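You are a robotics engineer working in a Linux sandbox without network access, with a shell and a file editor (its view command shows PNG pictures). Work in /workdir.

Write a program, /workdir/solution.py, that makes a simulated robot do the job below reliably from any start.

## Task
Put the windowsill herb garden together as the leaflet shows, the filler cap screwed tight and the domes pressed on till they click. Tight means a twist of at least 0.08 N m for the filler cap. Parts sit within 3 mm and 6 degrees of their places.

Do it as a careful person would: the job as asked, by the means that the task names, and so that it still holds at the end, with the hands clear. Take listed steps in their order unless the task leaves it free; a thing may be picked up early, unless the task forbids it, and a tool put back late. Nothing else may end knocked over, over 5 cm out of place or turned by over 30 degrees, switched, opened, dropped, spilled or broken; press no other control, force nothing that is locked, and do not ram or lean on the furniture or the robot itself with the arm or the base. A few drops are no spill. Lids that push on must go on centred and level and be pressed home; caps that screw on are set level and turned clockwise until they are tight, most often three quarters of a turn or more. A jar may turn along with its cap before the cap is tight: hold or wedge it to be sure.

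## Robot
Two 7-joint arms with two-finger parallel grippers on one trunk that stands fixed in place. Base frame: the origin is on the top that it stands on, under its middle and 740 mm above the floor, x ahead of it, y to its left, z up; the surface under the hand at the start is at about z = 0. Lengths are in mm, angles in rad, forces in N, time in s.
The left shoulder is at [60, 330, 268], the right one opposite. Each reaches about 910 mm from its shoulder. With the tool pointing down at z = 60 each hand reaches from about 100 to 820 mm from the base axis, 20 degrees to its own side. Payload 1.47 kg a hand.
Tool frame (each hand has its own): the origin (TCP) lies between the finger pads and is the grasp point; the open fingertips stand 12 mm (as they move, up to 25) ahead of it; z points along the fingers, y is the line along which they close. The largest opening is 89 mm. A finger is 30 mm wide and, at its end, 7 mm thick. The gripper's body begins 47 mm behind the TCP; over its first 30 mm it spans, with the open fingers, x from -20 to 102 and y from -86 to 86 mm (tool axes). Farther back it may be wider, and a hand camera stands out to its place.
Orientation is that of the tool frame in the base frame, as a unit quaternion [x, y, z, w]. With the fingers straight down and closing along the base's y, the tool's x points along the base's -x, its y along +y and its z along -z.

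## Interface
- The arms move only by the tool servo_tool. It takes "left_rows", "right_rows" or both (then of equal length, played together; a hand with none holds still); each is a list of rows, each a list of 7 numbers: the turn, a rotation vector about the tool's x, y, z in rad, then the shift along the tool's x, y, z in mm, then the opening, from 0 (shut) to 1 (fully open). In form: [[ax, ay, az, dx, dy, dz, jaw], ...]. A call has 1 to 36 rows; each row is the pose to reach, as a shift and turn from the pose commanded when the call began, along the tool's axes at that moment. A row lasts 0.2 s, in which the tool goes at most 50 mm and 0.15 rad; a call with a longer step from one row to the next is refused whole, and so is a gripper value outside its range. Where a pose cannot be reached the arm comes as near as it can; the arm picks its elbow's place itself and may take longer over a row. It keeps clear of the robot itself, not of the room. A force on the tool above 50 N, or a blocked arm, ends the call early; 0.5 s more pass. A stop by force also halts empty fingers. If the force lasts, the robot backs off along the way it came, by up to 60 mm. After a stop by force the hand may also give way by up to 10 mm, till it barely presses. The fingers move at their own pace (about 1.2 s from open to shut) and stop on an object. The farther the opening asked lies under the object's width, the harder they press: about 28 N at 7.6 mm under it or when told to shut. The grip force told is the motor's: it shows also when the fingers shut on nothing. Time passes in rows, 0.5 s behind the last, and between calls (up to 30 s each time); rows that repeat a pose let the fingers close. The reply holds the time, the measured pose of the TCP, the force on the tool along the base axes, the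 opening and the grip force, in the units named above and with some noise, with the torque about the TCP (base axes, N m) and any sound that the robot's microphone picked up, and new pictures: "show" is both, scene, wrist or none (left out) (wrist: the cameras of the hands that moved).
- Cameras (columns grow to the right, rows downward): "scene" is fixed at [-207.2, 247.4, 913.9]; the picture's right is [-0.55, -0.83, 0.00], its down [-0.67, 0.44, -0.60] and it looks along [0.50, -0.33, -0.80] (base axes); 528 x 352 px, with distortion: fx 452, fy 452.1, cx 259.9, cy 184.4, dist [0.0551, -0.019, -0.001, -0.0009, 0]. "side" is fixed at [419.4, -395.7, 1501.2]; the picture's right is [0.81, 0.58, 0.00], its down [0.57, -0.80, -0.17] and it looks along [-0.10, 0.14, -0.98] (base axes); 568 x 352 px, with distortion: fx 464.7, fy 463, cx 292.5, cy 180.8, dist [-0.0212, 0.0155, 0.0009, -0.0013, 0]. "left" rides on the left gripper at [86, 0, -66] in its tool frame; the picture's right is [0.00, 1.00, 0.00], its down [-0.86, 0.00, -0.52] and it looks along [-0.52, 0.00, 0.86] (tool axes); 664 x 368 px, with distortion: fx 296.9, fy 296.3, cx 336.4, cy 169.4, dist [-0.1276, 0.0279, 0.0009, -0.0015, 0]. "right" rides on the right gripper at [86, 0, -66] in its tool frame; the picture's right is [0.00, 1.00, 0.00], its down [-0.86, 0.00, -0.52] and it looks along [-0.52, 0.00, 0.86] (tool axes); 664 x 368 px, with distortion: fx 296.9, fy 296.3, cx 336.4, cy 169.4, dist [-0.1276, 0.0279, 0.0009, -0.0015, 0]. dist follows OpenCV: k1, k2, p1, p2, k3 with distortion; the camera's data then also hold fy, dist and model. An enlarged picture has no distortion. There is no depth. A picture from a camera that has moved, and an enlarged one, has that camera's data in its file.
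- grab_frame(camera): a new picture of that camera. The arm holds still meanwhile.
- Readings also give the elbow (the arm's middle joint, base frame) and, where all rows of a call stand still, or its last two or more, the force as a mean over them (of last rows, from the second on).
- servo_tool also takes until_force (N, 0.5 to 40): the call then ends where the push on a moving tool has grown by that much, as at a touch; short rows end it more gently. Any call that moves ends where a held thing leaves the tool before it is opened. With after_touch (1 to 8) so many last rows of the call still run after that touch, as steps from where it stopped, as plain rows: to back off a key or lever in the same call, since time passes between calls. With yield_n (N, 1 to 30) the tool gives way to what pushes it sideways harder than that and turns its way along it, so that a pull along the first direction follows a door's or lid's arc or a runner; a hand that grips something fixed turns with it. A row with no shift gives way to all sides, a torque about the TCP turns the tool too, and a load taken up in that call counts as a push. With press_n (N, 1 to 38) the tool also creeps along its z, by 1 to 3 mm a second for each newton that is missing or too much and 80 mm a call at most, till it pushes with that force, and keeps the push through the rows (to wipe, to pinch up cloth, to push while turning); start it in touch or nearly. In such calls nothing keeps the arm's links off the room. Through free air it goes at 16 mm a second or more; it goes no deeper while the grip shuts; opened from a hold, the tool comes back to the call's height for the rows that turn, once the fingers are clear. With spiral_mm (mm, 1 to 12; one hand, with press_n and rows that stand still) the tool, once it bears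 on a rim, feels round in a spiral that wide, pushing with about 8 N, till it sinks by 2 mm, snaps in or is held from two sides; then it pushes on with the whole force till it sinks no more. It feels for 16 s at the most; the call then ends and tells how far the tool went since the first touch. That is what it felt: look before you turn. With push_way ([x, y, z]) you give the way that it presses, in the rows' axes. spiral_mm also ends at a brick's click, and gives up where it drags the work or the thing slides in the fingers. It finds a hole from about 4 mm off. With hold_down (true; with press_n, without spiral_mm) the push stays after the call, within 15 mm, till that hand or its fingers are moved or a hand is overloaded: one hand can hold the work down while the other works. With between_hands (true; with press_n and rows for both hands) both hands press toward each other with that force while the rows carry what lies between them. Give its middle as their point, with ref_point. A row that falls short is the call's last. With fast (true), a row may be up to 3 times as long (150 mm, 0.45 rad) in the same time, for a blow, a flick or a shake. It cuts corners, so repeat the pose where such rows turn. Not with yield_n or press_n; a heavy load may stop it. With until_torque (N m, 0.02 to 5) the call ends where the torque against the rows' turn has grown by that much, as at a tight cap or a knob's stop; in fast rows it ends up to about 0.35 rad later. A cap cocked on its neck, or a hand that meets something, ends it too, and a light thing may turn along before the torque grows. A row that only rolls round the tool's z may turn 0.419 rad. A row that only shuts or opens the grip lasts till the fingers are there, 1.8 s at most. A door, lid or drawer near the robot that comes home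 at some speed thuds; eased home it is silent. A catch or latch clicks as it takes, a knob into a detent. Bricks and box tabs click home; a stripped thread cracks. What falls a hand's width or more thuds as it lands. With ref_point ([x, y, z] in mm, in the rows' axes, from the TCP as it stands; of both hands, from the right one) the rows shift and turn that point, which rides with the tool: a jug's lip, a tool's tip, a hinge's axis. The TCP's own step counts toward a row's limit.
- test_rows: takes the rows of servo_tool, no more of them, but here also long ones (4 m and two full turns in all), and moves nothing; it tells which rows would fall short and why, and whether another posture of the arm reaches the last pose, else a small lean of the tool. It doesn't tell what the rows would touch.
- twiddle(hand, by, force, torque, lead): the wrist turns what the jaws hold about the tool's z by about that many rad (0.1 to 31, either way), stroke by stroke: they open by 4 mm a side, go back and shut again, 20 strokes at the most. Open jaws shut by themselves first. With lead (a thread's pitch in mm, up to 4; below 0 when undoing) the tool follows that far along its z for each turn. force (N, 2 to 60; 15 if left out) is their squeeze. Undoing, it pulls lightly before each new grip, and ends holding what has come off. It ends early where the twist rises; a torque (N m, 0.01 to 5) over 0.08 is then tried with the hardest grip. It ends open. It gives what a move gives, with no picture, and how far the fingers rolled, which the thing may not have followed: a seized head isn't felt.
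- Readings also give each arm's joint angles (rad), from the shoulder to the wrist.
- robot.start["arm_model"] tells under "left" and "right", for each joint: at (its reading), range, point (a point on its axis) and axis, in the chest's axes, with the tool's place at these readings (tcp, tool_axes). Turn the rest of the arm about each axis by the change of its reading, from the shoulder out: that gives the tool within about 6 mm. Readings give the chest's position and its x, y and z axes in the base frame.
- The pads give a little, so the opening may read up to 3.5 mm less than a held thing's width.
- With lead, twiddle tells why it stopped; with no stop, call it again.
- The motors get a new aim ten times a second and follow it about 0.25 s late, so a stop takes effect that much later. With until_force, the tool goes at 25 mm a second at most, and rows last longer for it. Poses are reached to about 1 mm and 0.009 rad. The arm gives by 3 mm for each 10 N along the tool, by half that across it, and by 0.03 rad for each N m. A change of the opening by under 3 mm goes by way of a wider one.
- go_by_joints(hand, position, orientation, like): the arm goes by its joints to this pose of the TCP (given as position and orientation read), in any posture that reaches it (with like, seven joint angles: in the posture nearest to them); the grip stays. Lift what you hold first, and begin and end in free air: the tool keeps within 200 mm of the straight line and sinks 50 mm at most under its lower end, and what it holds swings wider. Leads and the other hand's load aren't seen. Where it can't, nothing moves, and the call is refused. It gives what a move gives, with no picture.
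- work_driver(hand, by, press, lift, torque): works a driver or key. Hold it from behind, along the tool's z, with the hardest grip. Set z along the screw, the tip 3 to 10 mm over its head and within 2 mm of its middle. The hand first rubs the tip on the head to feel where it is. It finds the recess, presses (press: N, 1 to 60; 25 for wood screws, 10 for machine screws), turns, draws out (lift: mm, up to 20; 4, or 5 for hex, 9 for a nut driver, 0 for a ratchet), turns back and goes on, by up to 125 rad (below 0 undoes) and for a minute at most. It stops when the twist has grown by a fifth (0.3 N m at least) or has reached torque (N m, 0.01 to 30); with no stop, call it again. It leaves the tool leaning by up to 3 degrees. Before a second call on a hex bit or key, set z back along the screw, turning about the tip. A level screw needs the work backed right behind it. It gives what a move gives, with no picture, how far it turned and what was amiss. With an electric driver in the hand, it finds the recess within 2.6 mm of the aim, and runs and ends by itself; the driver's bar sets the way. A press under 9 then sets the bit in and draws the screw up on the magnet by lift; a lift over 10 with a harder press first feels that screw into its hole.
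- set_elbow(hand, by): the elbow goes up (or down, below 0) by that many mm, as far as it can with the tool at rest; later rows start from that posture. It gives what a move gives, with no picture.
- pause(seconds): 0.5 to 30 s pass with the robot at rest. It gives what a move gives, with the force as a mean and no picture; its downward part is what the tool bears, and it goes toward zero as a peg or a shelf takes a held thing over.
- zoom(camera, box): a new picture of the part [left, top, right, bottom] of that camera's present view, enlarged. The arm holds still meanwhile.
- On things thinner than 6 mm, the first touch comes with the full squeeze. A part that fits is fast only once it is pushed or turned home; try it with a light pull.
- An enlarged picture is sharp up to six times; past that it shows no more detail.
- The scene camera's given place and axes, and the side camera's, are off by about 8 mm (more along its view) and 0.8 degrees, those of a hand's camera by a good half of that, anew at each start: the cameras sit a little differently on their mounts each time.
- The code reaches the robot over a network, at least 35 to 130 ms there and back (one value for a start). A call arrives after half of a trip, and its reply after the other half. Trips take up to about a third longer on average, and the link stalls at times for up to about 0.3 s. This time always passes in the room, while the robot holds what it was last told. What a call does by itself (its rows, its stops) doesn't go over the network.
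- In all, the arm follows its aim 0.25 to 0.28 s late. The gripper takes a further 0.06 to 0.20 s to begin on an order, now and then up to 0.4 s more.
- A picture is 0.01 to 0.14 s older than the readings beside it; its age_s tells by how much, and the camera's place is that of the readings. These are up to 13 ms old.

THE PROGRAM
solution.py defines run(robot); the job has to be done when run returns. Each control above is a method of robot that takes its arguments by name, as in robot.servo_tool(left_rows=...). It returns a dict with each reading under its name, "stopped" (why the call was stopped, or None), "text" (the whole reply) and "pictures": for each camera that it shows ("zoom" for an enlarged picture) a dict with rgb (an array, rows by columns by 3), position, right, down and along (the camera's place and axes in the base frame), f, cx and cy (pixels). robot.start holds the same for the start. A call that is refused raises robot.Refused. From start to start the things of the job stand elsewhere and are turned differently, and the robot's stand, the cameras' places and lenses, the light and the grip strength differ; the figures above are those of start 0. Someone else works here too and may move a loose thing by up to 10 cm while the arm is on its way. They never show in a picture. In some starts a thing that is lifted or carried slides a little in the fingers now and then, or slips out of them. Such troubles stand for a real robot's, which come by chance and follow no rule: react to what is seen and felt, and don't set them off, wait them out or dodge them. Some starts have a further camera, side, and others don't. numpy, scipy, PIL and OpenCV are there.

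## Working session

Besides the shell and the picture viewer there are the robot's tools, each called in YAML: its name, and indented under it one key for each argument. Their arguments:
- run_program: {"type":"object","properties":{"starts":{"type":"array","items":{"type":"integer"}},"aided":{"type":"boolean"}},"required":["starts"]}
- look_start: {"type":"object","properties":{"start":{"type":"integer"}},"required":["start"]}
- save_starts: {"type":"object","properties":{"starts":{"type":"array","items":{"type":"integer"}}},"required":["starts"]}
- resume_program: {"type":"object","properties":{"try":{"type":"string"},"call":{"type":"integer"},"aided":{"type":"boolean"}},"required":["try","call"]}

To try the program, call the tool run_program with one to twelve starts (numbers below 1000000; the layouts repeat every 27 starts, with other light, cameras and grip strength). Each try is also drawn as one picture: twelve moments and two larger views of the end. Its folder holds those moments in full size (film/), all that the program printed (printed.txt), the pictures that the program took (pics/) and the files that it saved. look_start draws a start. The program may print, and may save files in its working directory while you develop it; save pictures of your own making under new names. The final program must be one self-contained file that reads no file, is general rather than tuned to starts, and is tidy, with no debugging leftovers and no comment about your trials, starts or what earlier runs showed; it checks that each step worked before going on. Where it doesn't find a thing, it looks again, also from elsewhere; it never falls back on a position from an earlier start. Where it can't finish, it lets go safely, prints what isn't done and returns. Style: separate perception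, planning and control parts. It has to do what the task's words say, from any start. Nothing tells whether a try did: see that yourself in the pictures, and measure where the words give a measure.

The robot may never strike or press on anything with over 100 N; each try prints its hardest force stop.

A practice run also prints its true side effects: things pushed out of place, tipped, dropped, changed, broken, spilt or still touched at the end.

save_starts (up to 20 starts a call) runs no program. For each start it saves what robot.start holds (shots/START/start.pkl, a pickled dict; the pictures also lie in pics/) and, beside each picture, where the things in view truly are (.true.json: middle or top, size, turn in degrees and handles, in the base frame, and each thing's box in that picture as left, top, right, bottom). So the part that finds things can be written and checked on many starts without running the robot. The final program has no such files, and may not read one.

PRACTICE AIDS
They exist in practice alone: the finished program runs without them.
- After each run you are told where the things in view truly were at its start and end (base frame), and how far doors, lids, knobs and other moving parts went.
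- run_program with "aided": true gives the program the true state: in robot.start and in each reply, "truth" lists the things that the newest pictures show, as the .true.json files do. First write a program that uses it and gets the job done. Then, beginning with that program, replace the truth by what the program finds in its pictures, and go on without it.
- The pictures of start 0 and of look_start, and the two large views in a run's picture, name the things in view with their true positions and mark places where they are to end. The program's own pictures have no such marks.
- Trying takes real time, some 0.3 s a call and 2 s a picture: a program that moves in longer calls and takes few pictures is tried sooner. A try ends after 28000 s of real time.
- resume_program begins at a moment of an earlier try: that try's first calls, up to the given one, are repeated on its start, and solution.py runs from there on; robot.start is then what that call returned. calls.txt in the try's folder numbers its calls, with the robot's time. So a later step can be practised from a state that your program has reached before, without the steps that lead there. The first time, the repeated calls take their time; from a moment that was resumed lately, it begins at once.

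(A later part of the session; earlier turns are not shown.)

```bash
cd /workdir; cat src/d_eyes.py
```

```text
# ======================================================================================
# Perception: the table from above, and finding things on it
# ======================================================================================

CELL = 4.0
MAP_CORNER = np.array([-180.0, -1080.0])
MAP_SHAPE = (240, 540)
MAP_LEVELS = np.array([25.0, 50, 80, 110, 150, 190, 230, 280])
LEAFLET_SLOPE = 2.7
# The share of a thing's edges that has to show for it to count as found, where that isn't the usual 0.55.
LEAST_SUPPORT = {DECK: 0.72, BAR: 0.6, CAP: 0.45, GAUGE: 0.42, HOLDER: 0.37}
# How far a seated part may turn about and shift along its axes.
PLAY = {**dict.fromkeys((CAP, GAUGE, BASKET, PLUG, DOME), (0, 0, 0, 0.6, 0.6, 0.4)),
        TANK: (0, 0, 0.002, 0.3, 0.3, 0), DECK: (0, 0, 0.002, 0.4, 0.4, 0.2), POST: (0.008, 0.008, 0, 0.3, 0.3, 0.3),
        BAR: (0.02, 0.02, 0.02, 0.6, 0.6, 1.5)}


def cell_centres():
    points = np.zeros(MAP_SHAPE + (3,))
    points[..., :2] = MAP_CORNER + CELL * np.stack(np.indices(MAP_SHAPE), -1)
    return points


class TopView:
    """A picture laid flat on the map of the table."""

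    def __init__(self, picture):
        self.eye, points = picture.eye, cell_centres()
        pixels = picture.project(points)
        self.colours, self.seen = sample(picture.colours, pixels), picture.contains(pixels)
        self.rough = sample(ndimage.morphological_gradient(np.log(picture.colours[..., 1] + 0.1), 5), pixels)
        self.seen[self.seen] = ~picture.gripper.crossed(points[self.seen], self.eye[None])

    def lifted(self, layer, height):
        """A layer of the map as it would be if all that the picture shows lay at this height."""
        scale = self.eye[2] / max(self.eye[2] - height, 1)
        row, column = (1 - scale) * (self.eye[:2] - MAP_CORNER) / CELL
        return cv2.warpAffine(layer.astype(np.float32), np.array([[scale, 0, column], [0, scale, row]]),
                              MAP_SHAPE[::-1], flags=cv2.INTER_LINEAR | cv2.WARP_INVERSE_MAP)

    def tone(self, tone):
        """By how much each cell has more of a tone than the table."""
        colours = self.colours / (self.colours.mean(-1, keepdims=True) + 0.15) - 1 / 1.15
        more = colours @ np.float32(tone) if any(tone) else 3 * np.linalg.norm(colours, axis=-1)
        return more.clip(0, 0.6) * self.seen


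def tone_map(views, height, tone):
    total = sum(view.lifted(view.tone(tone), height) for view in views)
    return total / np.maximum(sum(view.lifted(view.seen, height) for view in views), 1)


def border_filter(points, normals):
    """A filter for the map that answers to a fall along the normals at these points."""
    half = int(np.abs(points).max() / CELL) + 4
    bins = [CELL * (np.arange(-half, half + 2) - 0.5)] * 2
    inner, outer = (np.histogram2d(*(points + way * normals).T, bins)[0] for way in (-3, 3))
    return cv2.GaussianBlur(inner - outer, (0, 0), 0.6).astype(np.float32)


def top_borders(kind):
    """For each top face of an upright kind: its height and tone, and its border's points and normals."""
    look = paint(drum(5, 0, 62), GREEN) if kind is PLUG else LOOKS[kind]    # a plug's sprout shows best
    top = look.first[:, 2] == 1
    points, normals = look.points[top], unit(look.second[top, :2])
    faces, face_of = np.unique(np.c_[points[:, 2], look.tones[top]], axis=0, return_inverse=True)
    return [(face[0], face[1:], points[face_of == i, :2], normals[face_of == i]) for i, face in enumerate(faces)]


def fallen_border(kind, tilt):
    """The same for the one outline that a fallen kind has from above."""
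    rims = apply(kind.resting(tilt), kind.rims)
    corners = rims[ConvexHull(rims[:, :2]).vertices, :2]
    sides = np.roll(corners, -1, 0) - corners
    starts = np.r_[0, np.cumsum(np.linalg.norm(sides, axis=1))]
    along = np.arange(0, starts[-1], CELL)
    side = np.searchsorted(starts, along, "right") - 1
    ways = unit(sides[side])
    return [(rims[:, 2].mean(), FALLEN_LOOKS[kind].tones[0], corners[side] + ways * (along - starts[side])[:, None],
             ways[:, ::-1] * [1, -1])]


def proposals(kind, views, count, base=0.0, tilt=0.0, weights=1.0):
    """Poses at this height and tilt at which a kind's borders stand out in the views, the best first."""
    borders, lying = fallen_border(kind, tilt) if tilt else top_borders(kind), 0 < tilt < np.pi
    maps = [tone_map(views, base + height, tone) for height, tone, _, _ in borders]
    best, best_yaw = np.zeros(MAP_SHAPE), np.zeros(MAP_SHAPE)
    for yaw in np.arange(0, 2 * np.pi / (lying or kind.turns), 0.07) if lying or kind.turns else [0.0]:
        turn = rot_z(yaw)[:2, :2].T
        score = weights * sum(cv2.filter2D(layer, -1, border_filter(points @ turn, normals @ turn))
                              for layer, (_, _, points, normals) in zip(maps, borders))
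        best_yaw[score > best] = yaw
        best = np.maximum(best, score)
    cells = np.argwhere((best == ndimage.maximum_filter(best, 7)) & (best > 0.3 * best.max()))
    cells = cells[np.argsort(-best[tuple(cells.T)])[:count]]
    ways = 1 if not lying else 2 if kind.height > 60 else 12    # a stubby outline doesn't tell which way it lies
    return [flat_pose(*(MAP_CORNER + CELL * cell), base, best_yaw[tuple(cell)] + 2 * np.pi * way / ways)
            @ kind.resting(tilt) for cell in cells for way in range(ways)]


def landing_places(part, views, known, heights):
    """Poses to try for a part that may have come to rest anyhow: on the table, on the garden or in the holder."""
    kind, poses, cells = part.kind, [], cell_centres()
    likely = (heights < 50) / (1 + (np.linalg.norm(cells - part.middle, axis=-1) / 300) ** 2)
    for base in (0.0, TANK.height):
        free = np.all([thing.distance(cells + [0, 0, base + 4]) > 3 for thing in known], 0)
        if base:
            free &= np.any([thing.distance(cells + [0, 0, base - 4]) < 0 for thing in known], 0)
        for tilt in (0.0, *kind.falls):
            poses += proposals(kind, views, 2 if base else 4, base, tilt, free * likely)
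    return poses + [pose for thing in known if thing.kind is HOLDER and kind in IN_HOLDER
                    for pose in holder_holes(thing)]


def twist_grid(*ranges):
    """All twists made of one value from each of six ranges."""
    return np.stack(np.meshgrid(*ranges), -1).reshape(-1, 6).astype(float)


def span(half, step):
    return np.arange(-half, half + step / 2, step)


def on_table(things, reach):
    """The unknown for things that may have slid by `reach` and turned about as much at their ends."""
    lead, kind = things[0], things[0].kind
    if lead.on_its_side:
        level = flat_pose(*lead.middle, np.arctan2(lead.pose[1, 2], lead.pose[0, 2]))
        return Unknown([0, 1 / kind.height, reach / (kind.height / 2 + 10), reach, reach, 0.3], things, level)
    return Unknown([0, 0, reach / (kind.solids[0].half_x + 50) * (kind.turns > 0), reach, reach, 0], things)


def track_down(things, pictures, others, reach):
    """Fits things that stand within `reach` of where they are thought to be."""
    unknown = on_table(things, reach)
    turn = unknown.spread[2]
    search(unknown, pictures, others, twist_grid(0, 0, span(turn, turn / 4) if turn > 1e-3 else 0,
                                                 span(reach, reach / 8), span(reach, reach / 8), 0))
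    adjust([unknown], pictures, others, (3, 2, 1.5, 1.5))


def overlap(thing, other):
    """Whether two things would stand in the same place."""
    for a, b in ((thing, other), (other, thing)):
        if a.kind is HOLDER and b.kind in IN_HOLDER and a.distance(b.pose[:3, 3]) < 0 and not b.fallen:
            return False
    for a, b in ((thing, other), (other, thing)):
        points = 0.2 * a.middle + 0.8 * apply(a.pose, a.kind.rims)
        points[:, 2] = a.levels[0] + 4
        if (b.distance(points) < 0).any():
            return True
    return False


def calibrate_on_fingers(camera, pictures):
    unknown = Unknown([0.007, 0.007, 0.007, 5, 5, 8], camera=camera)
    search(unknown, pictures, (), twist_grid(0, 0, 0, span(12, 1), span(12, 1), span(21, 1.5)))
    adjust([unknown], pictures, (), (8, 6, 4, 2))
    return unknown


def fitted(kind, poses, pictures, known):
    """Things fitted at these poses and the share of their edges that the pictures bear out, the best first."""
    found = []
    for pose in poses:
        thing = Thing(kind, pose)
        if not any(overlap(thing, other) for other in known):
            track_down([thing], pictures, known, 6)
            share, count = support([thing], pictures, known)
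            found.append((share * count / (count + 10), thing))
    return sorted(found, key=lambda entry: -entry[0])


def find(kind, poses, pictures, known, count=1):
    """Up to `count` things of a kind that stand near some of these poses, clear of the known things."""
    found = []
    for share, thing in fitted(kind, poses, pictures, known):
        if share > LEAST_SUPPORT.get(kind, 0.55) and not any(overlap(thing, other) for other in found):
            found.append(thing)
    return found[:count]


def find_kit(pictures):
    views, things = [TopView(picture) for picture in pictures], []
    for kind in (DECK, TANK, BAR, CAP, BASKET, PLUG, DOME):
        things += find(kind, proposals(kind, views, 6 + KIT[kind]), pictures, things, KIT[kind])
    for gauge in find(GAUGE, proposals(GAUGE, views, 6, HOLDER_FLOOR), pictures, things):
        around = [flat_pose(*gauge.pose[:2, 3], 0, yaw) @ flat_pose(HOLDER_HOLE, 0)
                  for yaw in np.arange(0, 2 * np.pi, 0.1)]
        around.sort(key=lambda pose: -support([Thing(HOLDER, pose)], pictures, [gauge, *things])[0])
        for holder in find(HOLDER, around[:4], pictures, things):
            things += [gauge, holder, Thing(POST, holder_holes(holder)[0])]
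    return things


def table_colour(hand, pictures):
    points = SHOULDER[hand] * [1, 1, 0] + twist_grid(0, 0, 0, np.arange(90, 390, 8), span(300, 8), 0)[:, 3:]
    colours = []
    for picture in pictures:
        pixels = picture.project(points)
        columns, rows = pixels[picture.contains(pixels) & ~picture.gripper.crossed(points, picture.eye[None])].T
        colours.append(picture.rgb[rows.astype(int), columns.astype(int)])
    return np.median(np.vstack(colours), 0)


def large_areas(mask, least):
    areas = ndimage.label(mask)[0]
    return mask & (np.bincount(areas.ravel())[areas] >= least)


def open_ground(view, things):
    """Where a view shows the kit or the bare table, and where it shows these or something like the floor."""
    points, shade = cell_centres(), np.log(cv2.blur(view.colours, (2, 2)) + 0.02)
    kit = np.zeros(MAP_SHAPE, bool)
    kit[view.seen] = np.any([thing.crossed(points[view.seen], view.eye[None]) for thing in things], 0)
    kit = ndimage.binary_dilation(kit, iterations=3)
    front = view.seen & ~kit & (np.abs(points[..., 0] - 170) < 170) & (shade[..., 1] > -0.7)
    red, green, blue = np.moveaxis(shade - (np.median(shade[front], 0) if front.any() else 0), -1, 0)
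    smooth = view.rough < 0.2
    table = kit | smooth & (np.abs(blue - red + 0.04) < 0.18) & (red - green < 0.09) & (green > -1.1)
    floor = smooth & (blue - red < 0.14) & (red - green > 0.03) & (green < -0.3)
    return [large_areas(ndimage.binary_opening(mask & view.seen, np.ones((7, 7))), 700)
            for mask in (table, table | floor)]


def stranger_heights(pictures, things):
    """How high anything but the kit may stand on each cell: up to the lowest level that a view sees through."""
    heights, points = np.full(MAP_SHAPE, MAP_LEVELS[-1]), cell_centres()
    for view in map(TopView, pictures):
        table, ground = open_ground(view, things)
        for level in np.r_[0, MAP_LEVELS[:-1]]:
            heights[(view.lifted(table if level < 50 else ground, level) > 0.5) & (heights > level)] = level
    for foot, radius in ((SHOULDER["left"], 95), (SHOULDER["right"], 95), (np.zeros(3), 70)):
        heights[np.linalg.norm((points - foot)[..., :2], axis=-1) < radius] = 0    # the robot itself
    heights[points[..., 0] < 0] = 0
    return ndimage.grey_opening(heights * large_areas(heights > 0, 120), 3)


def leaning_leaflet(heights, deck):
    """Trims the map behind the deck, where the leaflet leans back on its easel and no view sees through."""
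    x, y = np.moveaxis(cell_centres()[..., :2] - deck.pose[:2, 3], -1, 0)
    behind = (x > 0) & (np.abs(y) < 300)
    depth = CELL * np.cumsum(np.maximum.accumulate(behind & (heights > 0)), 0)
    return np.where(behind, np.minimum(heights, LEAFLET_SLOPE * depth), heights)


def bears_out(thing, pictures, others):
    """Whether the pictures show a thing at its pose."""
    share, count = support([thing], pictures, others)
    return count >= 10 and share > (0.28 if thing.fallen else LEAST_SUPPORT.get(thing.kind, 0.55) - 0.12)


class Eyes:
    """Keeps the room's things where the pictures show them."""

    def __init__(self, room):
        self.room = room
        self.cameras = {hand: Camera() for hand in HANDS}

    def take_stock(self, pictures):
        """Calibrates the cameras, finds the kit and maps all else; gives the kinds of which some are missing."""
        mounts = []
        for hand, camera in self.cameras.items():
            own = [picture for picture in pictures if picture.camera is camera]
            if not own:
                return list(KIT)
            camera.error = np.eye(4)
            if camera.table is None:
                camera.table = table_colour(hand, own)
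            mounts.append(calibrate_on_fingers(camera, own))
        things = find_kit(pictures)
        missing = [kind for kind, count in KIT.items() if sum(thing.kind is kind for thing in things) < count]
        if not missing:
            adjust(mounts + [on_table([thing], 3) for thing in things], pictures, things, (4, 3, 2, 2, 1.5, 1.5))
            deck = next(thing for thing in things if thing.kind is DECK)
            self.room.furnish(things, leaning_leaflet(stranger_heights(pictures, things), deck))
        return missing

    def locate(self, thing, picture, reach):
        """Fits a loose part that should stand within `reach` of its pose, unless it is all but hidden."""
        if support([thing], [picture], self.room.things)[1] < 30:
            return
        pose = thing.pose
        track_down([thing], [picture], self.room.things, reach)
        if not bears_out(thing, [picture], self.room.things):
            thing.pose, thing.lost = pose, True
            thing.refuted.append(thing.middle)
            raise Setback(f"the {thing.kind.name} isn't where it was")

    def find_again(self, pictures):
        """Looks for the lost things all over the pictures. Loose parts that don't show in their places join them."""
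        room, views = self.room, [TopView(picture) for picture in pictures]
        for thing in room.loose():
            known = [other for other in room.things if not other.lost]
            share, count = support([thing], pictures, known)
            thing.lost |= count > 30 and share < 0.25
        for thing in room.things:
            if thing.lost:
                self._find_group(room.garden() if thing.step else [thing], pictures, views)

    def _find_group(self, group, pictures, views):
        """Looks for things that have moved as one, by that of them which shows best."""
        lead = next((member for member in group if member.kind is DECK), group[0])
        known = [other for other in self.room.things if other not in group and not other.lost]
        places = [inverse(lead.pose) @ member.pose for member in group]
        best, last = 0.0, lead.pose
        for pose in [last] + (proposals(lead.kind, views, 8, lead.pose[2, 3]) if lead.step else
                              landing_places(lead, views, known, self.room.heights)):
            trial = [Thing(member.kind, pose @ place, member.step) for member, place in zip(group, places)]
            if pose is last or not any(overlap(trial[0], other) for other in known):
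                track_down(trial, pictures, known + trial, 6)
                share, count = support(trial, pictures, known + trial, all_round=True)
                doubts = sum(np.linalg.norm(trial[0].middle - middle) < 12 for middle in lead.refuted)
                worth = share * count / (count + 60) * 0.8 ** doubts    # one that explains more edges is worth more
                if worth > best and share * count / (count + 10) > max(LEAST_SUPPORT.get(lead.kind, 0), 0.55):
                    best = worth
                    for member, found in zip(group, trial):
                        member.pose, member.lost = found.pose, False

    def locate_garden(self, picture):
        """Fits all that is put together so far as one piece, unless a part in the hand hides it."""
        garden = self.room.garden()
        if support(garden, [picture], self.room.things)[1] < 40:
            return
        poses = [thing.pose for thing in garden]
        for reach in (4, 14):   # feeling for a seat may drag it along
            track_down(garden, [picture], self.room.things, reach)
            if support(garden, [picture], self.room.things)[0] > 0.45:
                return
            for thing, pose in zip(garden, poses):
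                thing.pose = pose
        garden[0].lost = True
        raise Setback("the tank isn't where it was")

    def seat(self, step, picture):
        """Where a step's part has to go, measured on the very part that is to bear it."""
        self.locate_garden(picture)
        base = self.room.part_of(step.base)
        adjust([Unknown(PLAY[base.kind], [base])], [picture], self.room.things, (2, 1.5))
        return self.room.seat_of(step)

    def held(self, thing, picture):
        """Fits the part in the fingers. It may have slid down between them, and the lopsided bar may have swung."""
        across, up = picture.tool[:3, 1], thing.pose[:3, 2]
        level = unit(np.cross(across, up))
        pads = make_pose(apply(picture.tool, (0, 0, 18)), np.c_[level, across, np.cross(level, across)])
        swing, pose, fits = 0.3 if thing.kind is BAR else 0.045, thing.pose, []
        for slid in (False, True):
            thing.pose = pose
            unknown = Unknown([0.004, swing / 3 if slid else 0.008, 0.006, 0.5, 0.2, 10 if slid else 0.6],
                              [thing], pads)
            for size in (1, 0.3) if slid else ():
                search(unknown, [picture], self.room.things,
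                       size * twist_grid(0, span(swing, 0.015), 0, span(1, 1), 0, span(24, 1)))
            adjust([unknown], [picture], self.room.things, (3, 2, 1.5, 1.5))
            fits.append((support([thing], [picture], self.room.things)[0], thing.pose))
        (kept, pose), (slid, slid_pose) = fits
        thing.pose = slid_pose if slid > max(kept + 0.2, 0.55) else pose

    def is_seated(self, thing, pictures):
        """Whether a part that was just put in shows in its seat."""
        seat = thing.pose = self.room.settled(thing.step)
        adjust([Unknown(PLAY[thing.kind], [thing])], pictures, self.room.things, (3, 2, 1.5, 1.5))
        off = twist_of(inverse(seat) @ thing.pose)
        return (bears_out(thing, pictures, self.room.things)
                and np.linalg.norm(off[3:5]) < 3 and abs(off[5]) < 5 and np.linalg.norm(off[:3]) < 0.09)
```

```bash
cd /workdir; cat src/f_planner.py
```

```text
# ======================================================================================
# Planning: the room, the ways through it and the choice of hand and grip
# ======================================================================================

TRAVEL_GAP = 22.0
LOOSE_HEIGHT = 60.0     # ways keep above this even where nothing was seen, since loose parts may be moved
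HOVERS = (110.0, 75.0, 45.0)
RELEASE = 11.0
LEANS = ((0.0,), (-0.2, 0.2, -0.4, 0.4), (-0.55, 0.6, 0.8))
MOST_PITCH = 1.6    # by how much a hand can tip a part between taking it and putting it down
SHUT_HAND, OPEN_HAND = 0.0, 89.0


def carried_balls(kind, in_tool):
    """Balls that stand for a part which has this pose in the tool's frame."""
    balls = []
    for solid in kind.solids:
        radius = solid.half_x if solid.round else min(solid.half_x, solid.half_y, 9.0)
        radius = min(radius, max((solid.high - solid.low) / 2, 0.6 * radius))
        spans = ((solid.x, solid.half_x), (solid.y, solid.half_y),
                 ((solid.low + solid.high) / 2, (solid.high - solid.low) / 2))
        axes = [middle + np.linspace(-1, 1, int(half / 14) + 2) * (half - radius) if half > radius + 2
                else [middle] for middle, half in spans]
        centres = apply(in_tool, np.stack(np.meshgrid(*axes), -1).reshape(-1, 3))
        balls.append(np.c_[centres, np.full(len(centres), radius)])
    return np.vstack(balls)


class Room:
    """What the arms have to keep clear of: the kit, all else on the table, the wall and themselves."""

    def __init__(self):
        self.things = []
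        self.joints = {}
        self.refused = {hand: [] for hand in HANDS}     # postures that the robot wouldn't go to
        self.barred = {hand: [] for hand in HANDS}      # tool poses that it says no posture reaches
        self.depth = 510.0      # how far ahead there is room for parts, if the deck's place is any guide
        self.set_heights(np.full(MAP_SHAPE, 200.0))

    def furnish(self, things, heights):
        self.things = sorted(things, key=lambda thing: thing.kind is not TANK)
        self.things[0].step = STEPS[0]
        self.depth = min(self.depth, next(thing.pose[0, 3] for thing in things if thing.kind is DECK) + 110)
        self.set_heights(heights)

    @property
    def wall(self):
        """The arms reach no farther ahead than the kit demands."""
        return max([self.depth] + [thing.pose[0, 3] for thing in self.things]) + 90

    def set_heights(self, heights):
        """Takes a map of how high anything that isn't part of the kit may stand."""
        self.heights = heights
        floors = np.r_[0, MAP_LEVELS[:-1]]
        self._beside = np.stack([ndimage.distance_transform_edt(heights <= floor) * CELL
                                 if (heights > floor).any() else np.full(MAP_SHAPE, 1e3) for floor in floors], -1)

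    def at_rest(self):
        """The same room with both arms out of the way."""
        room = copy.copy(self)
        room.joints = {hand: rest_posture(hand) for hand in HANDS}
        return room

    def garden(self):
        return [thing for thing in self.things if thing.step]

    def loose(self):
        return [thing for thing in self.things if not thing.step and thing.kind is not HOLDER]

    def part_of(self, step):
        return next((thing for thing in self.things if thing.step is step), None)

    def seat_of(self, step):
        return self.part_of(step.base).pose @ step.seat

    def settled(self, step):
        """The pose in which a step's part comes to rest in its seat."""
        pivot = make_pose(np.multiply(step.kind.grip.point, (1, 1, 0.5)))
        return self.seat_of(step) @ pivot @ twist_pose([step.sag, 0, 0, 0, 0, 0]) @ inverse(pivot)

    def bearers(self, thing, pose):
        """What a part rests on or in at this pose. Fingers that hold it there come close to these by design."""
        balls, off_table = carried_balls(thing.kind, pose), Thing(thing.kind, pose).levels[0] > 8
        return [other for other in self.garden()
                if off_table and (other.distance(balls[:, :3]) - balls[:, 3]).min() < 4]

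    def gap_to_strangers(self, balls):
        cell = np.rint((balls[..., :2] - MAP_CORNER) / CELL).astype(int)
        beside = self._beside[np.clip(cell[..., 0], 0, MAP_SHAPE[0] - 1), np.clip(cell[..., 1], 0, MAP_SHAPE[1] - 1)]
        gap = np.hypot(beside, np.maximum(balls[..., 2:3] - MAP_LEVELS, 0)).min(-1)
        return (np.minimum(gap, self.wall - balls[..., 0]) - balls[..., 3]).min(-1)

    def gap_to_things(self, balls, but=()):
        gap = np.full(len(balls), 1e3)
        low = (balls[..., 2] - balls[..., 3]).min()
        for thing in self.things:
            if thing not in but and thing.pose[2, 3] + thing.kind.height > low - 50:
                gap = np.minimum(gap, (thing.distance(balls[..., :3]) - balls[..., 3]).min(-1))
        return gap

    def robot_balls(self, hand):
        """The parts of the robot that stand still while this hand moves, without its own column."""
        other = other_hand(hand)
        q = self.joints[other][None]
        arm = (*arm_balls(other, q, hand_balls(OPEN_HAND)), shoulder_balls(other, q, OTHER_SHOULDER_BALLS))
        return np.vstack([CAMERA_POLE_BALLS, column_balls(other)] + [balls[0] for balls in arm])[None]

    def tool_gap(self, hand, poses, on_tool, but=()):
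        """The gap around the tool at poses (m, 4, 4), whatever the arm's posture. Fingers may be near the table."""
        tool, columns = placed_balls(on_tool, poses), np.vstack([column_balls(name) for name in HANDS])[None]
        behind, berth, other = tool[:, on_tool[:, 2] < -40], placed_balls(BERTH_BALLS, poses), other_hand(hand)
        return np.minimum.reduce([
            self.gap_to_things(tool, but), self.gap_to_strangers(tool), (behind[..., 2] - behind[..., 3]).min(-1) - 4,
            ball_gap(tool, self.robot_balls(hand)), ball_gap(tool, columns), ball_gap(berth, columns),
            ball_gap(berth, shoulder_balls(other, self.joints[other][None], SHOULDER_BALLS)) + 22])

    def link_gap(self, hand, q, on_tool):
        """The gap around the upper arm and the forearm for postures (m, 7)."""
        upper, fore, tool = arm_balls(hand, q, on_tool)
        links = np.concatenate([upper[:, 2:], fore], 1)
        outer = tool[:, on_tool[:, 2] > -150]
        return np.minimum.reduce([
            self.gap_to_things(links), self.gap_to_strangers(links), ball_gap(links, self.robot_balls(hand)),
            (links[..., 2] - links[..., 3]).min(-1), ball_gap(fore[:, 1:], column_balls(hand)[None]) + 15,
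            ball_gap(tool, upper) + 25, ball_gap(outer, fore[:, :4]) + 25,
            ball_gap(tool, shoulder_balls(hand, q, SHOULDER_BALLS))])

    def near_refused(self, hand, q, within):
        """Which of the postures (m, 7) lie near one that the robot wouldn't go to."""
        return (np.abs(q[:, None] - np.reshape(self.refused[hand], (-1, 7))).max(-1) < within).any(-1)

    def is_barred(self, hand, pose):
        return any(np.abs((pose - other)[:3] * [100, 100, 100, 1]).max() < 12 for other in self.barred[hand])

    def gap(self, hand, q, on_tool, but=(), floor=0.0):
        poses = forward(hand, q)
        tool = placed_balls(on_tool, poses)
        return np.minimum.reduce([self.tool_gap(hand, poses, on_tool, but), self.link_gap(hand, q, on_tool),
                                  (tool[..., 2] - tool[..., 3]).min(-1) - floor])


def joint_line(a, b, step=0.035):
    return np.linspace(a, b, int(np.abs(b - a).max() / step) + 2)


def lean_of(hand, q):
    return np.arccos(np.clip(-link_frames(hand, q)[0][6][..., 2, 2], -1, 1))


def route(room, hand, goal, on_tool, load=None, seed=0):
    """Postures that lead to the goal by straight joint moves, the goal last; none if no way is found."""
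    start, but = room.joints[hand], [load]
    ends = np.array([start, goal])
    end_gaps = room.gap(hand, ends, on_tool, but, LOOSE_HEIGHT)
    most_lean = lean_of(hand, ends).max() + 0.5 + 0.2 * seed if load else np.pi
    end_points = link_frames(hand, ends)[3]     # the tool stays where the cameras have looked, or near its ends
    low_x, high_z = min(end_points[:, 0].min(), 0) - 100, max(end_points[:, 2].max(), 620) + 100

    def free_part(a, b):
        line = joint_line(a, b)
        from_ends = np.abs(line[:, None] - ends).max(-1)
        needed = np.minimum(TRAVEL_GAP, (end_gaps - 3 + 20 * from_ends / (1 + seed)).min(-1))
        refused = room.near_refused(hand, line, 0.25) & (from_ends.min(-1) > 0.3)
        tcp = link_frames(hand, line)[3]
        astray = (tcp[:, 0] < low_x) | (tcp[:, 2] > high_z) | (lean_of(hand, line) > most_lean)
        blocked = np.flatnonzero((room.gap(hand, line, on_tool, but, LOOSE_HEIGHT) < needed) | refused | astray)
        return line if len(blocked) == 0 else line[:blocked[0]]

    def is_free(a, b):
        return len(free_part(a, b)) == len(joint_line(a, b))

    def lifted(q, height):
        way = track(hand, q, raised(forward(hand, q), height))
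        return q if way is None else way[-1]

    if is_free(start, goal):
        return [goal]
    for height in (60, 130, 200):
        middle = [lifted((start + goal) / 2, height)]
        for way in (middle, [lifted(start, height), lifted(goal, height)]):
            if all(is_free(a, b) for a, b in zip([start] + way, way + [goal])):
                return way + [goal]
    way = _grow_trees(start, goal, free_part, np.random.default_rng(seed))
    short = [0]
    while short[-1] < len(way) - 1:
        short.append(next(i for i in range(len(way) - 1, short[-1], -1)
                          if i == short[-1] + 1 or is_free(way[short[-1]], way[i])))
    return [way[i] for i in short[1:]]


def short_legs(hand, start, way):
    """Splits a way into legs on which the tool stays near its straight line, as the robot demands."""
    legs = []
    for a, b in zip([start] + way, way):
        points = link_frames(hand, np.linspace(a, b, 15))[3]
        stray = np.linalg.norm(points - np.linspace(points[0], points[-1], 15), axis=1).max()
        if stray > 120 or points[:, 2].min() < min(points[0, 2], points[-1, 2]) - 30:
            legs += short_legs(hand, a, [(a + b) / 2, b])
        else:
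            legs.append(b)
    return legs


def _grow_trees(start, goal, free_part, random):
    """Grows trees of free joint moves from both ends until they meet."""
    trees = [[[start]], [[goal]]]

    def extend(tree, aim):
        branch = min(tree, key=lambda way: np.linalg.norm(way[-1] - aim))
        line = free_part(branch[-1], aim)
        reached = len(line) > 0 and np.allclose(line[-1], aim)
        if reached or len(line) > 6:
            tree.append(branch + [aim if reached else line[-4]])
        return reached

    for attempt in range(400):
        aim = start + (goal - start) * random.random() + random.normal(0, 0.3 + attempt / 300, 7)
        one, other = trees[attempt % 2], trees[1 - attempt % 2]
        extend(one, np.clip(aim, JOINT_LOW + 0.1, JOINT_HIGH - 0.1))
        if extend(other, one[-1][-1]):
            return trees[0][-1] + trees[1][-1][-2::-1]
    return []


@dataclass(eq=False)
class Stance:
    """A way for a hand to come straight down to a pose."""
    hand: str
    pose: np.ndarray
    joints: np.ndarray
    cost: float
    on_tool: np.ndarray
    but: list
    hover: np.ndarray = None    # the posture in which the way down begins
    heights: list = field(default_factory=lambda: list(HOVERS))     # those not yet tried for it


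def stances(room, hand, poses, on_tool, but=(), least_gap=1.0):
    """The better postures for each of these tool poses that leave room, the best first."""
    found = []
    for pose, gap in zip(poses, room.tool_gap(hand, np.array(poses), on_tool, but)):
        q = postures(hand, pose) if gap >= least_gap and not room.is_barred(hand, pose) else np.empty((0, 7))
        q = q[joint_room(q) > 0.08]
        if len(q) == 0:
            continue
        link_gap = room.link_gap(hand, q, on_tool)
        elbow = link_frames(hand, q)[1]
        cost = (12 / (gap + 2) + 20 / np.maximum(link_gap, 1) + 0.15 / joint_room(q) - elbow[:, 2] / 300
                + 0.3 * np.abs(q[:, [2, 4]]).sum(1) + 0.05 / np.maximum(np.abs(np.sin(q[:, 5])), 0.02)
                + 0.2 / np.maximum(q[:, 3] - 0.4, 0.02))
        for wrist in (q[:, 5] > 0, q[:, 5] < 0):
            left = np.flatnonzero(wrist & (link_gap >= 8))
            for _ in range(3):
                if len(left):
                    best = left[np.argmin(cost[left])]
                    found.append(Stance(hand, pose, q[best], float(cost[best]), on_tool, but))
                    left = left[np.abs(q[left] - q[best]).max(1) >= 1.2]
    return sorted(found, key=lambda stance: stance.cost)


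def hovers_for(kind):
    """Only the flat deck is clear of its seat at the lowest height."""
    return HOVERS if kind is DECK else HOVERS[:-1]


def can_come_down(room, stance, least):
    """Finds the stance's hover posture; False if there is none, this high at least, with a clear way down."""
    hand = stance.hand
    while stance.hover is None and stance.heights and stance.heights[0] >= least:
        way = track(hand, stance.joints, raised(stance.pose, stance.heights.pop(0)))
        if (way is not None and joint_room(way).min() > 0.04
                and room.tool_gap(hand, forward(hand, way), stance.on_tool, stance.but).min() > 0.5
                and room.link_gap(hand, way, stance.on_tool).min() > 6
                and not room.near_refused(hand, way[-1:], 0.4)[0]):
            stance.hover = way[-1]
    return stance.hover is not None


def like_poses(kind, pose):
    """The poses, turned about the upright, that serve a part as well as this one."""
    count = kind.turns or 24
    return [Thing(kind, pose).spun(2 * np.pi * i / count) for i in range(count)]


def nearest_like(kind, goal, in_tool, tool):
    """The tool pose nearest to `tool` that gives a held part this pose, or one that is alike."""
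    between = tool @ in_tool @ inverse(goal)
    yaw = np.arctan2(between[1, 0] - between[0, 1], between[0, 0] + between[1, 1])
    if kind.turns:
        yaw = np.round(yaw * kind.turns / (2 * np.pi)) * 2 * np.pi / kind.turns
    return Thing(kind, goal).spun(yaw) @ inverse(in_tool)


def lowest_fingertip(pose, gap):
    return apply(pose, [[x, 0, fingertip(gap)] for x in (-15, 15)])[:, 2].min()


def grip_poses(kind, leans):
    """Tool poses in the part's frame. A leaning finger ends with its lower corner as low as an upright one."""
    tip = fingertip(kind.grip.width)
    return [make_pose(kind.grip.point) @ flat_pose(0, 0, 0, heading) @ tool_pose(
        (-(tip - 6) * np.sin(lean), 0, tip * (np.cos(lean) - 1) + 13 * abs(np.sin(lean))), 0, lean)
        for heading in kind.grip.headings for lean in leans]


def tipping_grips(thing, goal):
    """Tool poses in a fallen part's frame that lean one way where it lies and the other way at its goal."""
    kind, tip = thing.kind, fingertip(thing.kind.grip.width)
    start, end, grips = tilt_of(thing.pose), tilt_of(goal), []
    for slight in (-0.4, 0.0, 0.25, 0.45, 0.6):     # how far the camera's side is tipped down at one of the two ends
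        for heading, lean in ((0, start - slight), (np.pi, -end - slight)):
            grip = tool_pose((0, 0, kind.grip.point[2] - tip + 4), heading, lean) @ make_pose((0, 0, 9 - tip))
            for pose in (thing.pose, goal):
                short = Thing(kind, pose).levels[0] + 2.5 - lowest_fingertip(pose @ grip, kind.grip.width)
                grip = inverse(pose) @ raised(pose @ grip, max(short, 0))
            grips.append(grip)
    return grips


@dataclass(eq=False)
class Carry:
    """One hand takes a part and brings it to a goal: its seat, or a free spot on the table."""
    thing: Thing
    grip: np.ndarray    # the tool's pose in the part's frame
    pick: Stance
    put: Stance
    goal: np.ndarray
    cost: float
    final: bool = False     # the goal is the seat


def change_cost(a, b):
    """For going from postures a to b with a load. The wrist mustn't flip, which would swing the load about."""
    return np.where(a[..., 5] * b[..., 5] > 0, 0.4 * np.abs(a - b).max(-1), np.inf)


def put_stances(room, hand, thing, grip, goal, but=()):
    return stances(room, hand, [pose @ grip for pose in like_poses(thing.kind, goal)],
                   hand_balls(thing.kind.grip.width + RELEASE), [thing, *room.bearers(thing, goal), *but])


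def plan_carry(room, thing, goal, leans=(0.0,), but=()):
    """The best way to bring a part to a goal; None if there is none."""
    kind, at_rest, options = thing.kind, room.at_rest(), []
    poses = [thing.pose] if thing.on_its_side else like_poses(kind, thing.pose)
    for hand in HANDS:
        for grip in tipping_grips(thing, goal) if thing.fallen else grip_poses(kind, leans):
            picks = stances(at_rest, hand, [pose @ grip for pose in poses], hand_balls(kind.grip.opening),
                            [thing, *room.bearers(thing, thing.pose), *but])
            puts = picks and put_stances(at_rest, hand, thing, grip, goal, but)
            for pick in picks if puts else ():
                costs = (change_cost(pick.joints, np.array([put.joints for put in puts])) + pick.cost
                         + 0.15 * np.abs(pick.joints - room.joints[hand]).max())
                options += [Carry(thing, grip, pick, put, goal, cost + put.cost)
                            for put, cost in zip(puts, costs) if np.isfinite(cost)]
    options.sort(key=lambda carry: carry.cost)
    return next((carry for least in hovers_for(kind) for carry in options
                 if can_come_down(at_rest, carry.pick, least) and can_come_down(at_rest, carry.put, least)), None)


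def plan_put(room, hand, thing, in_tool, goal):
    """The best stance for a hand that already holds the part; None if there is none."""
    at_rest = room.at_rest()
    options = put_stances(at_rest, hand, thing, inverse(in_tool), goal)
    for stance in options:
        stance.cost += change_cost(room.joints[hand], stance.joints)
    options = sorted((stance for stance in options if np.isfinite(stance.cost)), key=lambda stance: stance.cost)
    return next((stance for least in hovers_for(thing.kind) for stance in options
                 if can_come_down(at_rest, stance, least)), None)


def free_spots(room, thing):
    """Upright poses on the table with room all round for this part, those between the arms first."""
    yaw = yaw_of(thing.pose)
    spots = np.array([flat_pose(x, y, 0, yaw) for x in np.arange(200, room.depth - 30, 35)
                      for y in range(-525, 526, 35)])
    balls = placed_balls(carried_balls(thing.kind, np.eye(4)), spots)
    if thing.fallen:    # it may be laid down any way round
        balls = placed_balls(np.array([[0, 0, 10, thing.kind.height / 2 + 15]]), spots)
    gap = np.minimum(room.gap_to_things(balls), room.gap_to_strangers(balls))
    cost = np.linalg.norm(spots[:, :2, 3] - [320, thing.pose[1, 3] / 3], axis=1) - 5 * np.minimum(gap, 70)
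    return [spots[i] for i in np.argsort(cost) if gap[i] > 25]


def first_carry(room, thing, goals, all_leans=LEANS[:1]):
    """A carry to the first of these goals for which there is one; else None."""
    carries = (plan_carry(room, thing, goal, leans) for goal in goals for leans in all_leans)
    return next(filter(None, carries), None)


def plan_relay(room, thing, goal):
    """Brings a part that no upright hand can both take and seat to a spot from which one can."""
    spots = (spot for spot in free_spots(room, thing)[:24:2]
             if plan_carry(room, Thing(thing.kind, spot), goal, but=[thing]))
    return first_carry(room, thing, spots, LEANS)


def plan_righting(room, thing):
    """Tips a fallen part as far toward upright as one carry can. Where that can't be done, moves it as it lies."""
    kind, tilt, spots = thing.kind, tilt_of(thing.pose), free_spots(room, thing)
    spots = spots[:6:2] + sorted(spots[:60], key=lambda spot: distance(spot, thing.pose))[:9:3]
    if kind in IN_HOLDER:
        holes = [hole for holder in room.things if holder.kind is HOLDER for hole in holder_holes(holder)]
        goals = [hole for hole in holes if all(distance(hole, other.pose) > 15 for other in room.loose())]
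    else:
        goals = [spot @ kind.resting(max(tilt - MOST_PITCH, 0)) for spot in spots]
    return first_carry(room, thing, goals + [spot @ kind.resting(tilt) for spot in spots])


def plan_clearing(room, parts):
    """Takes a loose neighbour away that may be what keeps the fingers from these parts."""
    def gap(other):
        return min(other.distance(apply(part.pose, part.kind.rims)).min() for part in parts)

    neighbours = [other for other in room.loose() if other not in parts and other.kind not in IN_HOLDER
                  and not other.lost and not other.fallen and gap(other) < 70]
    carries = (first_carry(room, other, free_spots(room, other)[:6:2]) for other in sorted(neighbours, key=gap))
    return next(filter(None, carries), None)


def carries_for(room, kind, seat):
    """The plans for getting a part of this kind to a seat or nearer to it, the more direct first; some are None."""
    parts = [thing for thing in room.loose() if thing.kind is kind and not thing.lost]
    parts = [part for part in parts if np.linalg.norm(part.middle - Thing(kind, seat).middle) < 45] or parts
    upright = [part for part in parts if not part.fallen]
    for leans in LEANS[:1 if kind is CAP else 2]:
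        carries = filter(None, (plan_carry(room, part, seat, leans) for part in upright))
        yield min(carries, key=lambda carry: carry.cost, default=None)
        if leans is LEANS[0] and kind is not GAUGE:
            yield from (plan_relay(room, part, seat) for part in upright)
    for part in parts:
        if part.fallen:
            yield plan_righting(room, part)
    yield plan_clearing(room, parts) if parts else None


def plan_step(room, step):
    """The next carry for a step of the leaflet; None if there is none."""
    seat = room.seat_of(step)
    carry = next(filter(None, carries_for(room, step.kind, seat)), None)
    if carry:
        carry.final = carry.goal is seat
    return carry


def free_rolls(room, hand, on_tool, but, way):
    """The rolls, in small steps one way from where the tool stands, that leave room round it."""
    rolls = way * np.arange(0.1, 1.6, 0.1)
    line = room.joints[hand] + np.outer(rolls, JOINT_SIGN[hand] * np.eye(7)[6])
    free = (room.gap(hand, line, on_tool, but) > 1) & (np.abs(line[:, 6]) < JOINT_HIGH[6] - 0.1)
    return rolls[:np.argmin(np.r_[free, False])]


def rest_posture(hand):
    """Turned to its own outer side, out of the other arm's way."""
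    side = 1 if hand == "left" else -1
    q = postures(hand, tool_pose(SHOULDER[hand] + [40, side * 420, 110], side * 1.48))
    return q[np.argmin(np.abs(q[:, [2, 4, 6]]).sum(1))]


def view_pose(camera_at, heading):
    """The tool pose that puts the camera at this place, looking straight down."""
    turn = tool_pose((0, 0, 0), heading, CAMERA_TILT)[:3, :3]
    return make_pose(np.asarray(camera_at) - turn @ CAMERA_IN_TOOL[:3, 3], turn)


def survey_poses(hand, again=False):
    """Views from above that fan out over this arm's side of the table; others for a second round."""
    side = 1 if hand == "left" else -1
    fan = (((-85, 250), (-50, 330), (-15, 440), (20, 300), (62, 350)) if again else
           ((-68, 315), (-35, 430), (0, 350), (35, 420), (62, 540), (92, 315)))
    return [view_pose(np.r_[SHOULDER[hand][:2], 0] + rot_z(side * np.radians(angle)) @ [reach, 0, 470],
                      side * np.radians(angle)) for angle, reach in fan]


def poses_above(point, height):
    """Views straight down on a point, the camera turned any way."""
    return [view_pose([point[0], point[1], height], heading) for heading in np.arange(0, 6.2, np.pi / 8)]
```

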